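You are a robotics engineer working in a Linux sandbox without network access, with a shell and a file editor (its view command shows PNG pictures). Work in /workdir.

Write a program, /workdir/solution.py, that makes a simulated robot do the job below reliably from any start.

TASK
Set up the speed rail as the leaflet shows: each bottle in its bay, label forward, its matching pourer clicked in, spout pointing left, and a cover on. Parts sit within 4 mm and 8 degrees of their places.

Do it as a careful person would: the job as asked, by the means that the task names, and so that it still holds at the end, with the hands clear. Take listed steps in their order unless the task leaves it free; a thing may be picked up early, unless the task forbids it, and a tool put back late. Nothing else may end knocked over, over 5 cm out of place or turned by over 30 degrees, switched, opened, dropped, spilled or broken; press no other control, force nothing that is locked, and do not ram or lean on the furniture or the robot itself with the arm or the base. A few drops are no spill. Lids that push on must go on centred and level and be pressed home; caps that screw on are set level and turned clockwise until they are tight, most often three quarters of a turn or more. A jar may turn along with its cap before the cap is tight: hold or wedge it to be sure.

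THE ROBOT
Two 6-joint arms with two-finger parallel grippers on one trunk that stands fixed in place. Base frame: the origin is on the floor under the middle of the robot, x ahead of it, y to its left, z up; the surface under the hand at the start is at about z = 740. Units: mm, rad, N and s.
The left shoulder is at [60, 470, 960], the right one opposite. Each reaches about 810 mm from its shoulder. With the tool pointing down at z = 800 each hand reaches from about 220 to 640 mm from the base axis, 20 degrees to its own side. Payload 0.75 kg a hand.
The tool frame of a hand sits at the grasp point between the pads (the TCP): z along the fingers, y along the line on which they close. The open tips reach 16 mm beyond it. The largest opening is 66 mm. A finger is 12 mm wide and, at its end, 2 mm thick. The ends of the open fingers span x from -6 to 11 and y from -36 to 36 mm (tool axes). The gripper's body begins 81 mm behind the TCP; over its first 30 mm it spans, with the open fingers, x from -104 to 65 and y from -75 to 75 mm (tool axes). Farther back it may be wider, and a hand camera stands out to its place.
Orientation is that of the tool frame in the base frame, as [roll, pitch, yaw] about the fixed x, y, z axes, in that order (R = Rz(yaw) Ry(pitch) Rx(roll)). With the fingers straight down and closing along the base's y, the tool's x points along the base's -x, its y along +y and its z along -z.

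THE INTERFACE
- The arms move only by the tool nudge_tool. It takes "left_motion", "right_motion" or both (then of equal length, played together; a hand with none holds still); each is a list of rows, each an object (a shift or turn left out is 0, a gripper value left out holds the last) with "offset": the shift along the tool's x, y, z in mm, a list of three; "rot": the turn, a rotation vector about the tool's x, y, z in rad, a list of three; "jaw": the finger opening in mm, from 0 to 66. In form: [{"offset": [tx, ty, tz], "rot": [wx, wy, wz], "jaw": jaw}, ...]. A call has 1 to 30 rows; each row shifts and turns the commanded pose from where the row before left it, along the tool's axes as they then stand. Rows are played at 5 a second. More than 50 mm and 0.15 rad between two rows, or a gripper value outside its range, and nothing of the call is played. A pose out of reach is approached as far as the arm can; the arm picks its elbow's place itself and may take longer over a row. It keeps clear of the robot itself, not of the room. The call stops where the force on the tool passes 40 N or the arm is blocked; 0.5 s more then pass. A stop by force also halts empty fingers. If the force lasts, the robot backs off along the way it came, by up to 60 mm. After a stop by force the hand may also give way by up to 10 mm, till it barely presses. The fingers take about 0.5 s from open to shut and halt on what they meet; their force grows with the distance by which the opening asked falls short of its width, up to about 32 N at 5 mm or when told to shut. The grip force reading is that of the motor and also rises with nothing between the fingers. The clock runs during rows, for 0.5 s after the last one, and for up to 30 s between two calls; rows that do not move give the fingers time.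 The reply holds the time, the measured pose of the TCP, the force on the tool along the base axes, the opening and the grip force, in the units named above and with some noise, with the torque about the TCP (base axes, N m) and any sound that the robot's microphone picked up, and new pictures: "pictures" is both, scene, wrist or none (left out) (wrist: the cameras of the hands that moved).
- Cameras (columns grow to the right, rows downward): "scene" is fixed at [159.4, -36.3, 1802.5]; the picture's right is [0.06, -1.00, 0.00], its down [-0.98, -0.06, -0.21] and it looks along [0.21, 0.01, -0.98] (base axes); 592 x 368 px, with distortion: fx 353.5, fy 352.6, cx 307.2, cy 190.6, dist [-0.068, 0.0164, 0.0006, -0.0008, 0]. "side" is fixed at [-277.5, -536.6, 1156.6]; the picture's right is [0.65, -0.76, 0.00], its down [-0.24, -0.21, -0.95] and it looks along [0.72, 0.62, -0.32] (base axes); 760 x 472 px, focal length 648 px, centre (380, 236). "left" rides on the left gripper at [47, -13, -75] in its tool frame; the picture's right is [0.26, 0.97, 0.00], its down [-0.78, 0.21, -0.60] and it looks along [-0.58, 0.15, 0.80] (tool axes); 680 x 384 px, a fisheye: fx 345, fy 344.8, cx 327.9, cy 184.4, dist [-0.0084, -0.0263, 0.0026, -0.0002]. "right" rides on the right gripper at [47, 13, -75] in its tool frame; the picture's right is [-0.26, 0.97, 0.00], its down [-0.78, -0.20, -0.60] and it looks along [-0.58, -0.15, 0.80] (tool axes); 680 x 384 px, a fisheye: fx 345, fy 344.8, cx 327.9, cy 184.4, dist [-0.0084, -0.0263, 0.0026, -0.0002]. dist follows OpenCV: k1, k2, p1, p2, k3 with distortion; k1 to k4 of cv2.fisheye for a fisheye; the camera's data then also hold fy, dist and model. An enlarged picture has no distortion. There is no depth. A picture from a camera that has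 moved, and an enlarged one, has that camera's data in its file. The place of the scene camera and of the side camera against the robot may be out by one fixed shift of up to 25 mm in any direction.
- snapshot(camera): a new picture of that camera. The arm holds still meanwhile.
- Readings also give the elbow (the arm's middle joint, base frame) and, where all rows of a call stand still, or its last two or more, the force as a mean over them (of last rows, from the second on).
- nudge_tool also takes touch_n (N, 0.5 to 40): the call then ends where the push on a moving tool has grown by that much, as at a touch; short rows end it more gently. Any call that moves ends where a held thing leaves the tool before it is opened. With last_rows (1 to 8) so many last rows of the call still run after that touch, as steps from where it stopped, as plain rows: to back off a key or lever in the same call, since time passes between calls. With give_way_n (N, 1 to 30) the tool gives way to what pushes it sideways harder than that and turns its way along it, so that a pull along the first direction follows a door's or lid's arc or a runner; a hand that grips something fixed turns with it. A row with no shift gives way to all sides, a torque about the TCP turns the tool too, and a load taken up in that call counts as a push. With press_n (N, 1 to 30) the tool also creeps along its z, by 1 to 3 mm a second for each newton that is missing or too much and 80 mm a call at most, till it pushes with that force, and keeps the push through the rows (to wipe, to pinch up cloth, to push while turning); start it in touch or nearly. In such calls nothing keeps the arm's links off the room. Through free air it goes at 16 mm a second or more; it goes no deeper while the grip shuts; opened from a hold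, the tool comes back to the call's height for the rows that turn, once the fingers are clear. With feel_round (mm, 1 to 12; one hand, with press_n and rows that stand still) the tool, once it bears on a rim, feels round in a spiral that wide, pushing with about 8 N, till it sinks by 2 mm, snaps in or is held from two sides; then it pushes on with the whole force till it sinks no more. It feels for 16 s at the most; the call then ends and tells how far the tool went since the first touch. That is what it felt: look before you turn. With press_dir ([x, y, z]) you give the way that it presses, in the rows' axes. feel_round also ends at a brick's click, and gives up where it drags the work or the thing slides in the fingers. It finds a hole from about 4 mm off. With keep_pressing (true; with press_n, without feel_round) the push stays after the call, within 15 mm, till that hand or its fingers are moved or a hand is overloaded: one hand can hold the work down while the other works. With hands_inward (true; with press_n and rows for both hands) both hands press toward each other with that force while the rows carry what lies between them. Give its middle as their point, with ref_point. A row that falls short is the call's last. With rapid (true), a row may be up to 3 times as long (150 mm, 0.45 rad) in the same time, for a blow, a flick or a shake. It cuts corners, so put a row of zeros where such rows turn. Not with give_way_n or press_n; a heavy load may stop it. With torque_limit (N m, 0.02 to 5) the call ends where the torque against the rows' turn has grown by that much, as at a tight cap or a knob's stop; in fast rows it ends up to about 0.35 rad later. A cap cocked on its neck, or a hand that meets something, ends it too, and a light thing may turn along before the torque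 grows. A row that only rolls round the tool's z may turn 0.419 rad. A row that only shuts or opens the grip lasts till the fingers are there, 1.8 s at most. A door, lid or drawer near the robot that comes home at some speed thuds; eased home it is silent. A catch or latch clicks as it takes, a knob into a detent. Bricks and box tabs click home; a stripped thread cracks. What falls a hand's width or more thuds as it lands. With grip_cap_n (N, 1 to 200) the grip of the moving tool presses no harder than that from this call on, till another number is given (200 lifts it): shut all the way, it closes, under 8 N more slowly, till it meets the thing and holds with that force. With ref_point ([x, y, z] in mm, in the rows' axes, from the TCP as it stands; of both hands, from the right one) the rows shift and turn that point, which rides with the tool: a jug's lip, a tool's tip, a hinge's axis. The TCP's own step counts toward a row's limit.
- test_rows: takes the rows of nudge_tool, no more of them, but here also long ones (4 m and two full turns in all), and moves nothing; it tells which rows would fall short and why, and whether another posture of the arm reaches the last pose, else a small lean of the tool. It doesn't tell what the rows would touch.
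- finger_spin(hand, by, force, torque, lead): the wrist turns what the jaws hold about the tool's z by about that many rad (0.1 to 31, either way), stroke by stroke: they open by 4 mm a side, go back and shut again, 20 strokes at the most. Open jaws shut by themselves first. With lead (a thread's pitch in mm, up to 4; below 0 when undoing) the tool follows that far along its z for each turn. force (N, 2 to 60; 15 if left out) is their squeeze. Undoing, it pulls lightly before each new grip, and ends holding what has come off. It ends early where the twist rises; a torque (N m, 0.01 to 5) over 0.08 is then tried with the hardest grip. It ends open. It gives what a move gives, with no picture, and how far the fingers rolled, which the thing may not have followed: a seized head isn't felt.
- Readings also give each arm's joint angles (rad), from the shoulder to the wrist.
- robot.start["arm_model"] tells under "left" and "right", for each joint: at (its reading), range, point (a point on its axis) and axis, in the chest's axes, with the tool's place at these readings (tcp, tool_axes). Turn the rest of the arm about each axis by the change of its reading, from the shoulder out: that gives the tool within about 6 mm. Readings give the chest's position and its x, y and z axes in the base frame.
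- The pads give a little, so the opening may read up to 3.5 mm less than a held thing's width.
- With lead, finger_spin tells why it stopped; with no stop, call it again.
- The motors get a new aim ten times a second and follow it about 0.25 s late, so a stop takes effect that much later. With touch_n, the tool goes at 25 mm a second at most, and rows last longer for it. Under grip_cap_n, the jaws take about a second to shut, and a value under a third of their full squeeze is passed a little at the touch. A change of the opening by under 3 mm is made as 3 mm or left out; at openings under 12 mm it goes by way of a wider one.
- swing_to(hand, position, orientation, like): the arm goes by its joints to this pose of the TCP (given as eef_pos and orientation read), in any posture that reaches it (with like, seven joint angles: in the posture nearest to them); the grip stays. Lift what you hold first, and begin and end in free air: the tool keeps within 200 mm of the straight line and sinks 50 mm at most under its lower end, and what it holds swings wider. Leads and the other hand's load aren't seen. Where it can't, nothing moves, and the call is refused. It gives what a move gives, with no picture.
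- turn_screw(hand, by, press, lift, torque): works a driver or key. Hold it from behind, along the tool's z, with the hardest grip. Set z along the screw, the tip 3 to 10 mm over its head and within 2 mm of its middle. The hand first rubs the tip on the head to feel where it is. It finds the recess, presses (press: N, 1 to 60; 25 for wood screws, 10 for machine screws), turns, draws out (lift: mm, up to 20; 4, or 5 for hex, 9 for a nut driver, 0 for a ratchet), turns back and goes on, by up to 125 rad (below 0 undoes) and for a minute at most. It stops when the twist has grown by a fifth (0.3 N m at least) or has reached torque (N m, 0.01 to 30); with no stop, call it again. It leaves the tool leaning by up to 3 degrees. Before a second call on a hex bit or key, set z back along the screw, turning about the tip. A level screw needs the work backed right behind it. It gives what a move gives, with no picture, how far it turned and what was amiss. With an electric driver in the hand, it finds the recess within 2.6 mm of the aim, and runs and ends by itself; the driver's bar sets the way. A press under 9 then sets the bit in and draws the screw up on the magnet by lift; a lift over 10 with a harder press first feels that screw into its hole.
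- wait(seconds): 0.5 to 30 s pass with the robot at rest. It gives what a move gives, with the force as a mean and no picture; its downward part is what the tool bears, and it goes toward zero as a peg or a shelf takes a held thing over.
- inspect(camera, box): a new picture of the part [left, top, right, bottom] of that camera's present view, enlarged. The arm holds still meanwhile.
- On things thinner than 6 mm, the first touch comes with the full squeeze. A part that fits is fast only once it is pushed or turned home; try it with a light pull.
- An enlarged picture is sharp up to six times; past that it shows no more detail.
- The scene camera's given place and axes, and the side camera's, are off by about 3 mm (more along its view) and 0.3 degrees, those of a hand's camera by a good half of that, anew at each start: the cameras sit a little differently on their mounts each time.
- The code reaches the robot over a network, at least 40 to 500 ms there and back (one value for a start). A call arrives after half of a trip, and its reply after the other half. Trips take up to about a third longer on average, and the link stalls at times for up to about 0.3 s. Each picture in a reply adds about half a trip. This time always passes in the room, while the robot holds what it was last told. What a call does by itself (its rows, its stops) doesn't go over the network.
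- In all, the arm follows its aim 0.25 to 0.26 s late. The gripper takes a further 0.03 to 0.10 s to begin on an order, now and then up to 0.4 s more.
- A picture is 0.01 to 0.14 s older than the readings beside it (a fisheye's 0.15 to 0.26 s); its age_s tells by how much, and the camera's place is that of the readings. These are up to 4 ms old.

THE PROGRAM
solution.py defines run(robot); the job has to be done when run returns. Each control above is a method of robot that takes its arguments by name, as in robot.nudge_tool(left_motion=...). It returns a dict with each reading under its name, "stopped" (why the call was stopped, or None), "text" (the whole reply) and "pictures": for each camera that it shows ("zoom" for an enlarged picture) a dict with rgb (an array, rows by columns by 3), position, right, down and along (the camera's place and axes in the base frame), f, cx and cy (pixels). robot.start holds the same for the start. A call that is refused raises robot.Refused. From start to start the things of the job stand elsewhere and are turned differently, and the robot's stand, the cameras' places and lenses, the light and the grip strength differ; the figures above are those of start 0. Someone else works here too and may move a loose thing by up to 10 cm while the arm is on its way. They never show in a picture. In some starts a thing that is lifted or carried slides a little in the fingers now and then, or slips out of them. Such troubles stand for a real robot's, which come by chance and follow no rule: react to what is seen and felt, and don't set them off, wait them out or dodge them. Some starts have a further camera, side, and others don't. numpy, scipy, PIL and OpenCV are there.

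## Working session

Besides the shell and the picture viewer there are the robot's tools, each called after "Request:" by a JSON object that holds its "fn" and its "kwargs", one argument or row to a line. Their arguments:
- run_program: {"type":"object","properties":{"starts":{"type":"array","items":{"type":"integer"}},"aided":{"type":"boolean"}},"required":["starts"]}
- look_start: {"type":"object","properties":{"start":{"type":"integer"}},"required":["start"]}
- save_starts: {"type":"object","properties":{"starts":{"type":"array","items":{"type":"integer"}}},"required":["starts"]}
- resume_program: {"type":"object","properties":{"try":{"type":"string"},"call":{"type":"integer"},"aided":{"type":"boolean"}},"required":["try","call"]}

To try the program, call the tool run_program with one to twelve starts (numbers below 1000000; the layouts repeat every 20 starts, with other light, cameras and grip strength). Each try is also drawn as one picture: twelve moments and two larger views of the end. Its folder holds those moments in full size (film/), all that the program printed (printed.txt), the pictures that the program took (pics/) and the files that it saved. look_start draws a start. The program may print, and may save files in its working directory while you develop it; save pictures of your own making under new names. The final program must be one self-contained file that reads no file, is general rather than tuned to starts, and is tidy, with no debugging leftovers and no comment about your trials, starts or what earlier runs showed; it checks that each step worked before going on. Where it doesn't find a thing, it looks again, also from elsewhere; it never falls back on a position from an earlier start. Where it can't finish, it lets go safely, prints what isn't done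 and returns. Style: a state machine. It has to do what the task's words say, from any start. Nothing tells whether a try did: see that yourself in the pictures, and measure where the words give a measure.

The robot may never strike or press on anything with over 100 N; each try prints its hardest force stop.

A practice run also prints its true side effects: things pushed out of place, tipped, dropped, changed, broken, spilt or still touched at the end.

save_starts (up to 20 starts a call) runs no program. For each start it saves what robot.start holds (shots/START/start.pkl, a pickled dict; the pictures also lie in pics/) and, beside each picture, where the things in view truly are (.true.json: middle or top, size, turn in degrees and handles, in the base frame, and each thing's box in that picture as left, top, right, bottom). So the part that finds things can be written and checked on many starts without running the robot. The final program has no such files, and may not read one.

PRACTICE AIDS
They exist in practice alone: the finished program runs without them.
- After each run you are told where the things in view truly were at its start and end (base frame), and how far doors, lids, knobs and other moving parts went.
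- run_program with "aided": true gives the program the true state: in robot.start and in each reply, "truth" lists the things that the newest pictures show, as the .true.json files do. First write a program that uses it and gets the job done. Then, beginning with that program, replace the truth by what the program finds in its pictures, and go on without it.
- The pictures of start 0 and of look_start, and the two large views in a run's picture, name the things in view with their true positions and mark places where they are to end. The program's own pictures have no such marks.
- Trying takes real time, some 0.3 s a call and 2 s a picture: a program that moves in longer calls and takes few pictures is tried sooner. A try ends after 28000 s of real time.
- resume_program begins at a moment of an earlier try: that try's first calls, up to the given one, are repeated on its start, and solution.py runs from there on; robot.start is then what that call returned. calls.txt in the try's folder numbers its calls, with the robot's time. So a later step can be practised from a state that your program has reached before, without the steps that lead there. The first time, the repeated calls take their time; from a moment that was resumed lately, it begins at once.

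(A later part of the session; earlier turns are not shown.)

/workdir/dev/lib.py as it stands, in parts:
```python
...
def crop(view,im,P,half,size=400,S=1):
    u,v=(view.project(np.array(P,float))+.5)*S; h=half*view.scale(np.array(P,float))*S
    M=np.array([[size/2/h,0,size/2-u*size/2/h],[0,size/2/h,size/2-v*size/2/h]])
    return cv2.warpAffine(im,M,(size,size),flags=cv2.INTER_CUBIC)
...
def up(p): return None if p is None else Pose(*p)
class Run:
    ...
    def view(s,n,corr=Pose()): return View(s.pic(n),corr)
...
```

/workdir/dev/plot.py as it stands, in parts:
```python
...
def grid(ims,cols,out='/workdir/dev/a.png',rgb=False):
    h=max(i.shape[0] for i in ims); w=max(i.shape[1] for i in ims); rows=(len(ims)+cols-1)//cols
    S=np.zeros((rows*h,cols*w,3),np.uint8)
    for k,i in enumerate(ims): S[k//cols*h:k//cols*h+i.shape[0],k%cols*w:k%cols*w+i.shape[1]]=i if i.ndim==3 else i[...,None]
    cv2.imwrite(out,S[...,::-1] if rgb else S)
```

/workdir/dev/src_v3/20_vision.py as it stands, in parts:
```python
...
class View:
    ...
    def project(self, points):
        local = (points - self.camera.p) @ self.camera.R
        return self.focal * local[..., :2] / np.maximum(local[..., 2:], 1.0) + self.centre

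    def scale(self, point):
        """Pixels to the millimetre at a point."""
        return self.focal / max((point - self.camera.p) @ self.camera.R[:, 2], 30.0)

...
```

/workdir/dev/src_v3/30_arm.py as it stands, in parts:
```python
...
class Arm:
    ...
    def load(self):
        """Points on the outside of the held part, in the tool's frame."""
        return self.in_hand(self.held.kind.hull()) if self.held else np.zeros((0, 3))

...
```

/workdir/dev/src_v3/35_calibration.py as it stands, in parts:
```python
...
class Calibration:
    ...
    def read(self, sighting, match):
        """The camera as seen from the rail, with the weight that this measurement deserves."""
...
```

Request:
{"fn": "run_program", "kwargs": {
  "starts": [39,44,45,46,47,48],
  "aided": true
}}

```text
start 39: the program ran to its end; ended at 1454 s after 935 calls; force stops 0; side effects: none; picture: runs/027_start39/film.png
truly, at the start (base frame, mm): gin batch bottle middle [577.0, -186.0, 820.0], turned 174.0 degrees; dust cover middle [274.0, 33.0, 771.0], turned 94.0 degrees; rum batch bottle middle [463.0, 425.0, 820.0], turned 104.0 degrees; dust cover middle [379.0, 49.0, 771.0], turned -161.0 degrees; lime batch bottle middle [387.0, -148.0, 820.0], turned -135.0 degrees; dust cover middle [308.0, -49.0, 771.0], turned 75.0 degrees; syrup batch bottle middle [518.0, 541.0, 820.0], turned 58.0 degrees; dust cover middle [383.0, -68.0, 771.0], turned -30.0 degrees; berry batch bottle middle [327.0, 483.0, 820.0], turned 134.0 degrees; dust cover middle [308.0, -200.0, 771.0], turned 60.0 degrees; blue pourer middle [368.0, 241.0, 789.0], turned -85.0 degrees; red pourer middle [324.0, 147.0, 789.0], turned -165.0 degrees; green pourer middle [412.0, 335.0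, 789.0], turned -40.0 degrees; yellow pourer middle [390.0, 288.0, 789.0], turned -115.0 degrees; purple pourer middle [346.0, 194.0, 789.0], turned -135.0 degrees; pourer block middle [368.0, 241.0, 756.0], turned -115.0 degrees
truly, at the end (base frame, mm): gin batch bottle middle [511.0, 310.0, 824.0], turned -90.0 degrees; dust cover middle [512.0, 224.0, 938.0], turned 94.0 degrees; rum batch bottle middle [511.0, 225.0, 824.0], turned -89.0 degrees; dust cover middle [510.0, 310.0, 938.0], turned -161.0 degrees; lime batch bottle middle [511.0, 141.0, 824.0], turned -87.0 degrees; dust cover middle [511.0, 141.0, 938.0], turned 74.0 degrees; syrup batch bottle middle [511.0, 55.0, 824.0], turned -90.0 degrees; dust cover middle [510.0, 55.0, 938.0], turned -10.0 degrees; berry batch bottle middle [512.0, -30.0, 824.0], turned -90.0 degrees; dust cover middle [511.0, -31.0, 938.0], turned 0.0 degrees; blue pourer middle [511.0, 310.0, 921.0], turned -89.0 degrees; red pourer middle [511.0, 225.0, 921.0], turned -89.0 degrees; green pourer middle [511.0, 141.0, 921.0], turned -90.0 degrees; yellow pourer middle [511.0, 55.0, 921.0], turned -90.0 degrees; purple pourer middle [512.0, -30.0, 921.0], turned -92.0 degrees; ice strainer middle [300.0, 750.0, 765.0], turned 90.0 degrees
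pick: stopped in row 5 (left hand): the held thing left the tool; the commanded pose is now the measured one

start 44: the program ran to its end; ended at 1405 s after 1051 calls; force stops 0; side effects: none; picture: runs/027_start44/film.png
truly, at the start (base frame, mm): gin batch bottle middle [610.0, -226.0, 820.0], turned -145.0 degrees; dust cover middle [436.0, 47.0, 771.0], turned 86.0 degrees; rum batch bottle middle [461.0, 434.0, 820.0], turned 100.0 degrees; dust cover middle [397.0, -52.0, 771.0], turned -167.0 degrees; lime batch bottle middle [445.0, -242.0, 820.0], turned 157.0 degrees; dust cover middle [309.0, 5.0, 771.0], turned 89.0 degrees; syrup batch bottle middle [622.0, 440.0, 820.0], turned 167.0 degrees; dust cover middle [490.0, -171.0, 771.0], turned 99.0 degrees; berry batch bottle middle [365.0, 423.0, 820.0], turned 14.0 degrees; dust cover middle [400.0, -116.0, 771.0], turned 117.0 degrees; blue pourer middle [351.0, 197.0, 789.0], turned -55.0 degrees; red pourer middle [360.0, 93.0, 789.0], turned -135.0 degrees; green pourer middle [341.0, 300.0, 789.0], turned -10.0 degrees; yellow pourer middle [346.0, 249.0, 789.0], turned -85.0 degrees; purple pourer middle [356.0, 145.0, 789.0], turned -105.0 degrees; pourer block middle [351.0, 197.0, 756.0], turned -85.0 degrees
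truly, at the end (base frame, mm): gin batch bottle middle [561.0, 261.0, 824.0], turned -90.0 degrees; dust cover middle [561.0, 261.0, 938.0], turned 86.0 degrees; rum batch bottle middle [561.0, 175.0, 824.0], turned -91.0 degrees; dust cover middle [561.0, 90.0, 938.0], turned -107.0 degrees; lime batch bottle middle [562.0, 90.0, 824.0], turned -91.0 degrees; dust cover middle [561.0, 175.0, 938.0], turned 89.0 degrees; syrup batch bottle middle [561.0, 5.0, 824.0], turned -89.0 degrees; dust cover middle [562.0, -82.0, 938.0], turned 59.0 degrees; berry batch bottle middle [562.0, -81.0, 824.0], turned -90.0 degrees; dust cover middle [561.0, 5.0, 938.0], turned 159.0 degrees; blue pourer middle [561.0, 261.0, 921.0], turned -89.0 degrees; red pourer middle [561.0, 175.0, 921.0], turned -90.0 degrees; green pourer middle [562.0, 90.0, 921.0], turned -89.0 degrees; yellow pourer middle [561.0, 5.0, 921.0], turned -87.0 degrees; purple pourer middle [562.0, -81.0, 921.0], turned -90.0 degrees; ice strainer middle [350.0, 700.0, 765.0], turned 90.0 degrees
pick: the gin cover is not where it was

start 45: the program ran to its end; ended at 1575 s after 1147 calls; force stops 0; side effects: none; picture: runs/027_start45/film.png
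truly, at the start (base frame, mm): gin batch bottle middle [596.0, -290.0, 820.0], turned 33.0 degrees; dust cover middle [266.0, 21.0, 771.0], turned 95.0 degrees; rum batch bottle middle [475.0, 316.0, 820.0], turned 130.0 degrees; dust cover middle [278.0, -60.0, 771.0], turned -104.0 degrees; lime batch bottle middle [481.0, -308.0, 820.0], turned 155.0 degrees; dust cover middle [395.0, -251.0, 771.0], turned 89.0 degrees; syrup batch bottle middle [635.0, 265.0, 820.0], turned -121.0 degrees; dust cover middle [306.0, -173.0, 771.0], turned 62.0 degrees; berry batch bottle middle [276.0, 344.0, 820.0], turned 103.0 degrees; dust cover middle [400.0, -347.0, 771.0], turned 18.0 degrees; blue pourer middle [392.0, 9.0, 789.0], turned -66.0 degrees; red pourer middle [382.0, -94.0, 789.0], turned -146.0 degrees; green pourer middle [403.0, 113.0, 789.0], turned -21.0 degrees; yellow pourer middle [398.0, 61.0, 789.0], turned -96.0 degrees; purple pourer middle [387.0, -42.0, 789.0], turned -116.0 degrees; pourer block middle [392.0, 9.0, 756.0], turned -96.0 degrees
truly, at the end (base frame, mm): gin batch bottle middle [512.0, 160.0, 824.0], turned -90.0 degrees; dust cover middle [266.0, 21.0, 771.0], turned 95.0 degrees; rum batch bottle middle [511.0, 76.0, 824.0], turned -91.0 degrees; dust cover middle [278.0, -60.0, 771.0], turned -104.0 degrees; lime batch bottle middle [510.0, -10.0, 824.0], turned -90.0 degrees; dust cover middle [395.0, -251.0, 771.0], turned 89.0 degrees; syrup batch bottle middle [510.0, -94.0, 824.0], turned -87.0 degrees; dust cover middle [306.0, -173.0, 771.0], turned 62.0 degrees; berry batch bottle middle [509.0, -182.0, 824.0], turned -95.0 degrees; dust cover middle [400.0, -347.0, 771.0], turned 18.0 degrees; blue pourer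 middle [392.0, 9.0, 789.0], turned -66.0 degrees; red pourer middle [382.0, -94.0, 789.0], turned -146.0 degrees; green pourer middle [403.0, 113.0, 789.0], turned -21.0 degrees; yellow pourer middle [398.0, 61.0, 789.0], turned -96.0 degrees; purple pourer middle [387.0, -42.0, 789.0], turned -116.0 degrees; ice strainer middle [300.0, 600.0, 765.0], turned 90.0 degrees
check: the berry bottle does not sit right yet
pick: stopped in row 6 (right hand): the held thing left the tool; the commanded pose is now the measured one
choose: there is no way to go on with the bottles
choose: there is no way to go on with the bottles
choose: there is no way to go on with the bottles
choose: there is no way to go on with the bottles
choose: there is no way to go on with the bottles
choose: there is no way to go on with the bottles
choose: there is no way to go on with the bottles
choose: there is no way to go on with the bottles
choose: there is no way to go on with the bottles
choose: there is no way to go on with the bottles
choose: there is no way to go on with the bottles
Not done: the berry bottle.
Not done: the gin pourer.
Not done: the rum pourer.
Not done: the lime pourer.
Not done: the syrup pourer.
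Not done: the berry pourer.
Not done: the gin cover.
Not done: the rum cover.
Not done: the lime cover.
Not done: the syrup cover.
Not done: the berry cover.

start 46: the program ran to its end; ended at 1403 s after 971 calls; force stops 0; side effects: none; picture: runs/027_start46/film.png
truly, at the start (base frame, mm): gin batch bottle middle [614.0, -291.0, 820.0], turned 135.0 degrees; dust cover middle [376.0, -135.0, 771.0], turned 86.0 degrees; rum batch bottle middle [374.0, 339.0, 820.0], turned 89.0 degrees; dust cover middle [231.0, -40.0, 771.0], turned -179.0 degrees; lime batch bottle middle [482.0, -279.0, 820.0], turned -36.0 degrees; dust cover middle [367.0, -56.0, 771.0], turned -147.0 degrees; syrup batch bottle middle [577.0, 372.0, 820.0], turned 2.0 degrees; dust cover middle [308.0, -161.0, 771.0], turned 75.0 degrees; berry batch bottle middle [293.0, 397.0, 820.0], turned -67.0 degrees; dust cover middle [348.0, -293.0, 771.0], turned -147.0 degrees; blue pourer middle [315.0, 160.0, 789.0], turned -66.0 degrees; red pourer middle [305.0, 57.0, 789.0], turned -146.0 degrees; green pourer middle [325.0, 264.0, 789.0], turned -21.0 degrees; yellow pourer middle [320.0, 212.0, 789.0], turned -96.0 degrees; purple pourer middle [310.0, 109.0, 789.0], turned -116.0 degrees; pourer block middle [315.0, 160.0, 756.0], turned -96.0 degrees
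truly, at the end (base frame, mm): gin batch bottle middle [462.0, 211.0, 824.0], turned -91.0 degrees; dust cover middle [459.0, 41.0, 938.0], turned 127.0 degrees; rum batch bottle middle [462.0, 126.0, 824.0], turned -89.0 degrees; dust cover middle [462.0, 212.0, 938.0], turned -113.0 degrees; lime batch bottle middle [459.0, 41.0, 824.0], turned -89.0 degrees; dust cover middle [461.0, 126.0, 938.0], turned -149.0 degrees; syrup batch bottle middle [462.0, -44.0, 824.0], turned -90.0 degrees; dust cover middle [462.0, -44.0, 938.0], turned 134.0 degrees; berry batch bottle middle [462.0, -131.0, 824.0], turned -90.0 degrees; dust cover middle [461.0, -132.0, 938.0], turned 163.0 degrees; blue pourer middle [462.0, 211.0, 921.0], turned -92.0 degrees; red pourer middle [462.0, 126.0, 921.0], turned -91.0 degrees; green pourer middle [459.0, 41.0, 921.0], turned -88.0 degrees; yellow pourer middle [462.0, -44.0, 921.0], turned -90.0 degrees; purple pourer middle [462.0, -131.0, 921.0], turned -90.0 degrees; ice strainer middle [250.0, 650.0, 765.0], turned 90.0 degrees

start 47: the program ran to its end; ended at 2137 s after 1291 calls; force stops 0; side effects: none; picture: runs/027_start47/film.png
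truly, at the start (base frame, mm): gin batch bottle middle [644.0, -185.0, 820.0], turned -144.0 degrees; dust cover middle [323.0, 98.0, 771.0], turned 69.0 degrees; rum batch bottle middle [350.0, 307.0, 820.0], turned -104.0 degrees; dust cover middle [309.0, -43.0, 771.0], turned 176.0 degrees; lime batch bottle middle [512.0, -210.0, 820.0], turned -163.0 degrees; dust cover middle [373.0, 17.0, 771.0], turned 102.0 degrees; syrup batch bottle middle [608.0, 392.0, 820.0], turned 96.0 degrees; dust cover middle [297.0, -123.0, 771.0], turned 49.0 degrees; berry batch bottle middle [314.0, 409.0, 820.0], turned -48.0 degrees; dust cover middle [286.0, -205.0, 771.0], turned -150.0 degrees; blue pourer middle [239.0, 183.0, 789.0], turned -64.0 degrees; red pourer middle [231.0, 79.0, 789.0], turned -144.0 degrees; green pourer middle [247.0, 287.0, 789.0], turned -19.0 degrees; yellow pourer middle [243.0, 235.0, 789.0], turned -94.0 degrees; purple pourer middle [235.0, 131.0, 789.0], turned -114.0 degrees; pourer block middle [239.0, 183.0, 756.0], turned -94.0 degrees
truly, at the end (base frame, mm): gin batch bottle middle [241.0, -72.0, 766.0], turned -178.0 degrees; dust cover middle [323.0, 98.0, 771.0], turned 69.0 degrees; rum batch bottle middle [462.0, 176.0, 824.0], turned -83.0 degrees; dust cover middle [195.0, 21.0, 771.0], turned 151.0 degrees; lime batch bottle middle [460.0, 90.0, 824.0], turned -90.0 degrees; dust cover middle [288.0, 307.0, 757.0], turned -178.0 degrees; syrup batch bottle middle [460.0, 4.0, 824.0], turned -90.0 degrees; dust cover middle [190.0, -113.0, 771.0], turned -15.0 degrees; berry batch bottle middle [459.0, -80.0, 824.0], turned -75.0 degrees; dust cover middle [286.0, -205.0, 771.0], turned -150.0 degrees; blue pourer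 middle [239.0, 183.0, 789.0], turned -64.0 degrees; red pourer middle [231.0, 79.0, 789.0], turned -144.0 degrees; green pourer middle [247.0, 287.0, 789.0], turned -19.0 degrees; yellow pourer middle [243.0, 235.0, 789.0], turned -94.0 degrees; purple pourer middle [235.0, 131.0, 789.0], turned -114.0 degrees; ice strainer middle [250.0, 700.0, 765.0], turned 90.0 degrees
check: the lime bottle does not sit right yet
check: the berry bottle does not sit right yet
pick: stopped in row 5 (right hand): the held thing left the tool; the commanded pose is now the measured one
carry: stopped in row 24 (right hand): the held thing left the tool; the commanded pose is now the measured one
check: the rum bottle does not sit right yet
pick: stopped in row 7 (left hand): the held thing left the tool; the commanded pose is now the measured one
pick: stopped in row 5 (left hand): the held thing left the tool; the commanded pose is now the measured one
choose: there is no way to go on with the bottles
choose: there is no way to go on with the bottles
choose: there is no way to go on with the bottles
choose: there is no way to go on with the bottles
choose: there is no way to go on with the bottles
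choose: there is no way to go on with the bottles
choose: there is no way to go on with the bottles
choose: there is no way to go on with the bottles
choose: there is no way to go on with the bottles
choose: there is no way to go on with the bottles
choose: there is no way to go on with the bottles
Not done: the gin bottle.
Not done: the rum bottle.
Not done: the berry bottle.
Not done: the gin pourer.
Not done: the rum pourer.
Not done: the lime pourer.
Not done: the syrup pourer.
Not done: the berry pourer.
Not done: the gin cover.
Not done: the rum cover.
Not done: the lime cover.
Not done: the syrup cover.
Not done: the berry cover.

start 48: the program ran to its end; ended at 1386 s after 909 calls; force stops 0; side effects: none; picture: runs/027_start48/film.png
truly, at the start (base frame, mm): gin batch bottle middle [569.0, -274.0, 820.0], turned 94.0 degrees; dust cover middle [262.0, -121.0, 771.0], turned 110.0 degrees; rum batch bottle middle [382.0, 271.0, 820.0], turned -13.0 degrees; dust cover middle [324.0, -136.0, 771.0], turned -41.0 degrees; lime batch bottle middle [469.0, -298.0, 820.0], turned 164.0 degrees; dust cover middle [231.0, -213.0, 771.0], turned 85.0 degrees; syrup batch bottle middle [517.0, 287.0, 820.0], turned -140.0 degrees; dust cover middle [395.0, -281.0, 771.0], turned 146.0 degrees; berry batch bottle middle [294.0, 334.0, 820.0], turned 106.0 degrees; dust cover middle [262.0, -290.0, 771.0], turned -131.0 degrees; blue pourer middle [290.0, 82.0, 789.0], turned -45.0 degrees; red pourer middle [316.0, -19.0, 789.0], turned -125.0 degrees; green pourer middle [264.0, 183.0, 789.0], turned 0.0 degrees; yellow pourer middle [277.0, 133.0, 789.0], turned -75.0 degrees; purple pourer middle [303.0, 32.0, 789.0], turned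 -95.0 degrees; pourer block middle [290.0, 82.0, 756.0], turned -75.0 degrees
truly, at the end (base frame, mm): gin batch bottle middle [461.0, 161.0, 824.0], turned -90.0 degrees; dust cover middle [460.0, 161.0, 938.0], turned 120.0 degrees; rum batch bottle middle [461.0, 74.0, 824.0], turned -90.0 degrees; dust cover middle [461.0, 75.0, 938.0], turned -1.0 degrees; lime batch bottle middle [462.0, -8.0, 824.0], turned -90.0 degrees; dust cover middle [462.0, -8.0, 938.0], turned 7.0 degrees; syrup batch bottle middle [462.0, -94.0, 824.0], turned -91.0 degrees; dust cover middle [463.0, -94.0, 938.0], turned 106.0 degrees; berry batch bottle middle [461.0, -180.0, 824.0], turned -91.0 degrees; dust cover middle [460.0, -180.0, 938.0], turned -166.0 degrees; blue pourer middle [461.0, 161.0, 921.0], turned -90.0 degrees; red pourer middle [461.0, 74.0, 921.0], turned -90.0 degrees; green pourer middle [462.0, -8.0, 921.0], turned -88.0 degrees; yellow pourer middle [462.0, -94.0, 921.0], turned -89.0 degrees; purple pourer middle [461.0, -180.0, 921.0], turned -90.0 degrees; ice strainer middle [250.0, 600.0, 765.0], turned 90.0 degrees
```

```bash
cd /workdir; grep "MOVE\|TROUBLE\|CHECK\|missing \['\|in hand \[\|grip \|lifted" runs/027_start47/out.txt | grep -v "no way" | cut -c1-150 | head -90
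```

```text
[102] MOVE lime bottle right [-20.    44.    72.28] [ 522.   -207.34  739.88] [466.11  93.04 744.  ] True
[105] MOVE lime bottle right [-20.    44.    72.98] [ 522.   -206.05  740.97] [466.11  93.04 744.  ] True
[112] grip 26.3 26.8 [ 0.79  0.48 -0.25] lime bottle: [9.28 3.38 1.83] 0±2
[113] lifted 26.3 [ 4.1  -1.59 66.22]
[116] in hand [-1.74  0.77  0.18] [ 0.11 -0.21 -0.  ] was [6.92 3.53 1.27] -4.8 tilt 1 now [5.18 4.3  1.45] -4.8 tilt 1
[134] CHECK lime bottle [ 0.1  -1.71  1.27] 5.63 ([461.0, 89.0, 744.0], -175.0, 0)
[134] TROUBLE check the lime bottle does not sit right yet 
[150] MOVE lime bottle left [-40.    24.    -5.63] [466.21  91.34 745.27] [466.11  93.04 744.  ] True
[159] grip 25.8 27.1 [ 1.64 -0.55 -0.36] lime bottle: [5.76 3.6  1.49] 1±2
[160] lifted 25.8 [ 1.69 -1.22 61.19]
[163] in hand [-0.22 -0.69 -0.09] [ 0.06 -0.02 -0.03] was [6.46 3.27 1.74] 0.4 tilt 0 now [6.24 2.58 1.65] 0.3 tilt 0
[184] CHECK lime bottle [-1.08  0.18  1.87] -0.4 ([460.0, 90.0, 744.0], -180.0, 0)
[196] MOVE berry bottle left [ 10.    44.   -45.61] [318.58 411.7  739.89] [467.41 -76.95 744.  ] True
[199] MOVE berry bottle left [ 10.    44.   -41.98] [317.53 410.39 741.07] [467.41 -76.95 744.  ] True
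[207] grip 26.6 26.1 [ 0.62 -0.19 -1.28] berry bottle: [2.19 2.25 1.26] 0±2
[208] lifted 26.6 [ 4.11 -2.1  66.2 ]
[212] in hand [-0.15 -1.85 -0.75] [-0.04  0.16 -0.  ] was [8.83 4.94 2.59] -3.9 tilt 1 now [8.68 3.09 1.83] -3.9 tilt 1
[235] CHECK berry bottle [-0.82 -2.13  1.63] 5.45 ([459.0, -82.0, 744.0], -174.0, 0)
[235] TROUBLE check the berry bottle does not sit right yet 
[251] MOVE berry bottle right [50.   24.   -5.45] [466.59 -79.08 745.63] [467.41 -76.95 744.  ] True
[264] grip 25.8 26.9 [-0.3  -1.3  -0.97] berry bottle: [7.31 2.03 1.36] -0±2
[265] TROUBLE pick stopped in row 5 (right hand): the held thing left the tool; the commanded pose is now the measured one 
[281] missing ['berry bottle']
[320] MOVE gin bottle right [30. 34.  0.] [ 655.19 -181.74  739.83] [291.65  21.71 740.  ] False
[323] MOVE gin bottle right [30. 34.  0.] [ 653.18 -180.35  741.58] [291.65  21.71 740.  ] False
[335] grip 26.3 26.8 [ 0.35 -1.19 -0.17] gin bottle: [9.83 5.46 1.83] -0±2
[336] lifted 26.3 [ 1.75 -0.18 63.62]
[337] TROUBLE carry stopped in row 24 (right hand): the held thing left the tool; the commanded pose is now the measured one heard: thud
[353] missing ['gin bottle', 'berry bottle', 'gin cover', 'syrup cover', 'berry cover']
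[392] MOVE rum bottle left [-80.    12.    14.44] [355.18 309.91 739.99] [465.47 178.04 744.  ] True
[395] MOVE rum bottle left [-80.    12.    14.04] [354.59 309.56 741.58] [465.47 178.04 744.  ] True
[402] grip 26.3 26.7 [ 0.25  0.   -0.75] rum bottle: [4.59 2.14 1.42] 0±2
[403] lifted 26.3 [-0.53 -1.44 61.64]
[406] in hand [-1.52 -0.2  -0.2 ] [0.08 0.22 0.07] was [6.27 2.88 1.7 ] -3.6 tilt 0 now [4.75 2.69 1.5 ] -3.6 tilt 0
[424] CHECK rum bottle [-0.32 -1.03  1.62] 4.27 ([460.0, 174.0, 744.0], -176.0, 0)
[424] TROUBLE check the rum bottle does not sit right yet 
[440] missing ['gin bottle', 'berry bottle', 'gin cover', 'syrup cover', 'berry cover']
[479] MOVE rum bottle left [-70.    12.    -4.27] [465.14 177.01 745.62] [465.47 178.04 744.  ] True
[488] grip 25.8 26.3 [ 0.33 -0.98 -0.05] rum bottle: [6.06 2.68 1.84] 1±2
[489] TROUBLE pick stopped in row 7 (left hand): the held thing left the tool; the commanded pose is now the measured one 
[505] missing ['gin bottle', 'rum bottle', 'berry bottle', 'gin cover', 'syrup cover', 'berry cover']
[544] MOVE syrup bottle left [-50.  24.  50.] [613.57 396.86 740.  ] [251.96 -18.59 740.  ] False
[548] MOVE syrup bottle left [  20.   24. -120.] [611.43 396.44 742.21] [311.8    1.87 740.  ] False
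[556] grip 25.8 26.3 [ 1.42  0.36 -0.77] syrup bottle: [3.2  4.84 1.89] 0±2
[557] lifted 25.8 [ 2.16  1.53 60.6 ]
[561] in hand [-1.04 -2.34 -0.16] [ 0.   -0.05  0.  ] was [6.62 3.13 1.61] 0.5 tilt 1 now [5.58 0.79 1.44] 0.5 tilt 1
[592] missing ['gin bottle', 'rum bottle', 'berry bottle', 'syrup cover', 'berry cover']
[631] MOVE syrup bottle left [ 10.    24.   -65.58] [309.78   1.07 741.03] [466.76   8.05 744.  ] True
[639] grip 26.6 26.7 [-0.24  0.6  -0.54] syrup bottle: [6.64 0.91 1.43] 1±2
[640] TROUBLE pick stopped in row 5 (left hand): the held thing left the tool; the commanded pose is now the measured one 
[656] missing ['gin bottle', 'rum bottle', 'berry bottle', 'gin cover', 'syrup cover', 'berry cover']
[695] MOVE syrup bottle left [  0.    24.   -63.56] [316.99   6.95 739.78] [466.76   8.05 744.  ] True
[698] MOVE syrup bottle left [  0.    24.   -64.74] [316.78   6.01 740.84] [466.76   8.05 744.  ] True
[706] grip 26.3 26.5 [ 0.55  0.1  -1.8 ] syrup bottle: [6.68 1.51 0.78] 0±2
[707] lifted 26.3 [ 2.27 -0.23 62.62]
[710] in hand [-0.54 -1.66  0.28] [ 0.08  0.02 -0.  ] was [6.77 4.04 1.67] 0.3 tilt 1 now [6.23 2.39 1.94] 0.3 tilt 1
[730] CHECK syrup bottle [-0.33 -0.99  1.75] 0.05 ([460.0, 4.0, 744.0], -180.0, 0)
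[742] missing ['gin bottle', 'rum bottle', 'berry bottle', 'gin cover', 'syrup cover', 'berry cover']
[793] missing ['gin bottle', 'rum bottle', 'berry bottle', 'gin cover', 'syrup cover', 'berry cover']
[844] missing ['gin bottle', 'rum bottle', 'berry bottle', 'syrup cover', 'berry cover']
[895] missing ['gin bottle', 'rum bottle', 'berry bottle', 'gin cover', 'syrup cover', 'berry cover']
[946] missing ['gin bottle', 'rum bottle', 'berry bottle', 'gin cover', 'syrup cover', 'berry cover']
[997] missing ['gin bottle', 'rum bottle', 'berry bottle', 'syrup cover', 'berry cover']
[1048] missing ['gin bottle', 'rum bottle', 'berry bottle', 'gin cover', 'syrup cover', 'berry cover']
[1099] missing ['gin bottle', 'rum bottle', 'berry bottle', 'gin cover', 'syrup cover', 'berry cover']
[1150] missing ['gin bottle', 'rum bottle', 'berry bottle', 'gin cover', 'syrup cover', 'berry cover']
[1201] missing ['gin bottle', 'rum bottle', 'berry bottle', 'gin cover', 'syrup cover', 'berry cover']
[1252] missing ['gin bottle', 'rum bottle', 'berry bottle', 'gin cover', 'syrup cover', 'berry cover']
```

View /workdir/runs/027_start47/film.png

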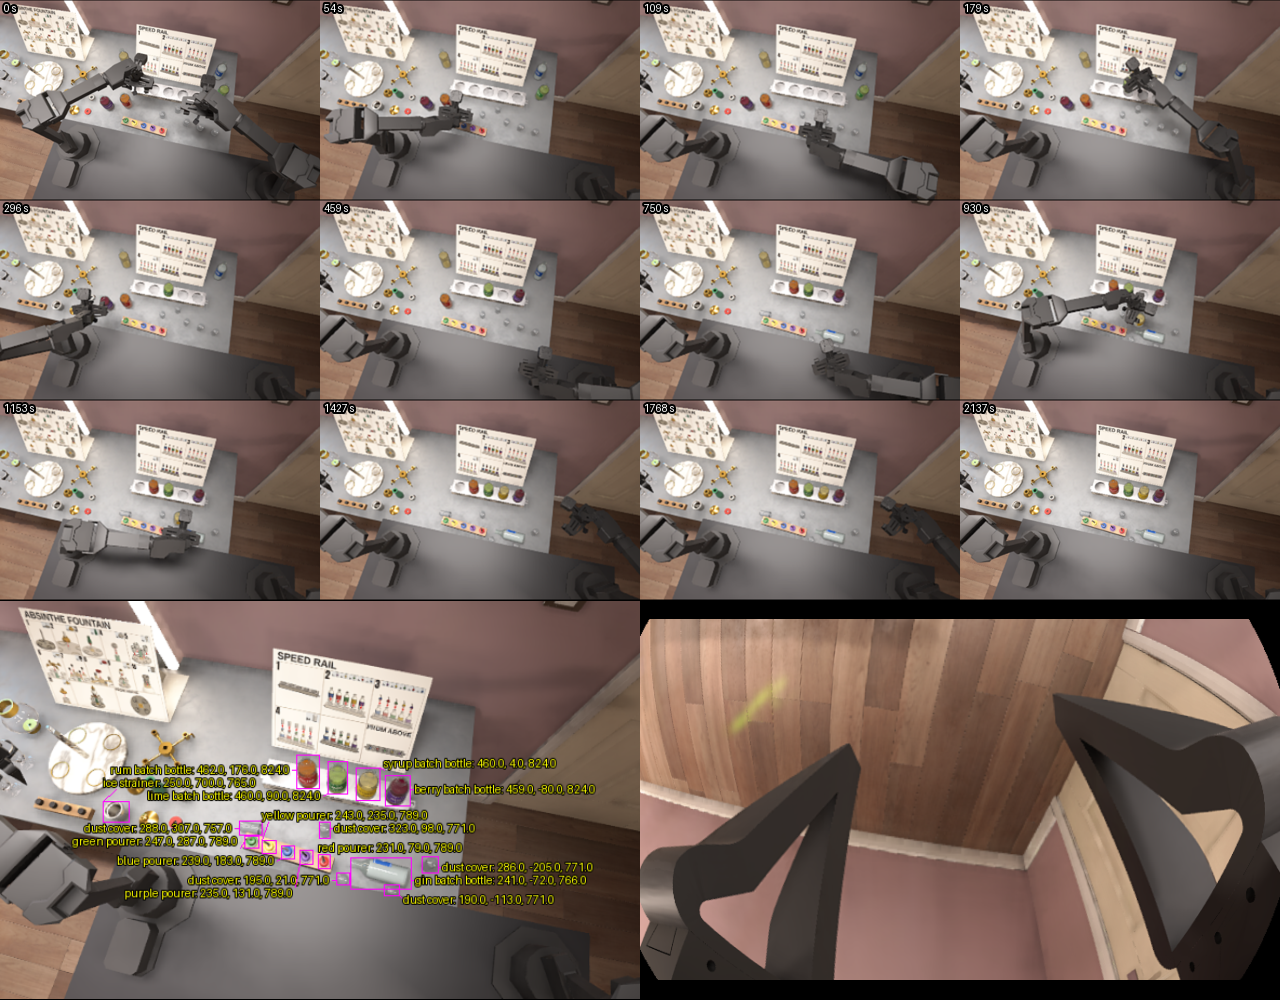

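```bash
cd /workdir; cat > dev/t21.py <<'E'
exec(open('/workdir/dev/lib.py').read())
def views(run,a,b):
    R=Run(run); ST=pickle.load(open(R.dir+'/states.pkl','rb')); S=ST[min(k for k in ST if k>=b)][1]
    return R,S,[(n,R.view(n,up(S['corr']))) for n in R.files if a<=n<=b and R.log[n-1][2]['camera']=='scene']
if __name__=='__main__':
  ims=[]
  for run,a,b,pts in (('027_start47',338,353,[((241,-72,766),130),((288,307,757),70),((195,21,771),70),((190,-113,771),70)]),('022_start8',642,653,[((334,61,765),70)])):
    R,S,V=views(run,a,b)
    print(run,[(t['name'],t['centre'],t['yaw'],t['tilt'],t['size']) for t in R.log[V[-1][0]-1][3]['truth'] if t['tilt']>3])
    for P,h in pts:
        P=np.array(P,float); n,v=min(V,key=lambda e:np.abs(e[1].project(P)/e[1].size-.5).max()); print(n,v.scale(P),v.size)
        ims.append(crop(v,np.clip(v.image,0,255).astype(np.uint8),P,h,480)[...,::-1])
  grid(ims,3)
E
python dev/t21.py
```

```text
027_start47 [('gin batch bottle', [241.0, -72.0, 766.0], -178.0, 91, [56.0, 56.0, 160.0]), ('dust cover', [288.0, 307.0, 757.0], -178.0, 90, [33.0, 33.0, 62.0])]
345 1.0528781498801811 [592 373]
344 1.1083638769087605 [592 373]
344 1.1802072771806023 [592 373]
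345 1.079459691050535 [592 373]
022_start8 [('green pourer', [334.0, 61.0, 765.0], 38.0, 61, [34.0, 34.0, 81.0])]
644 1.0598530578328644 [592 373]
```

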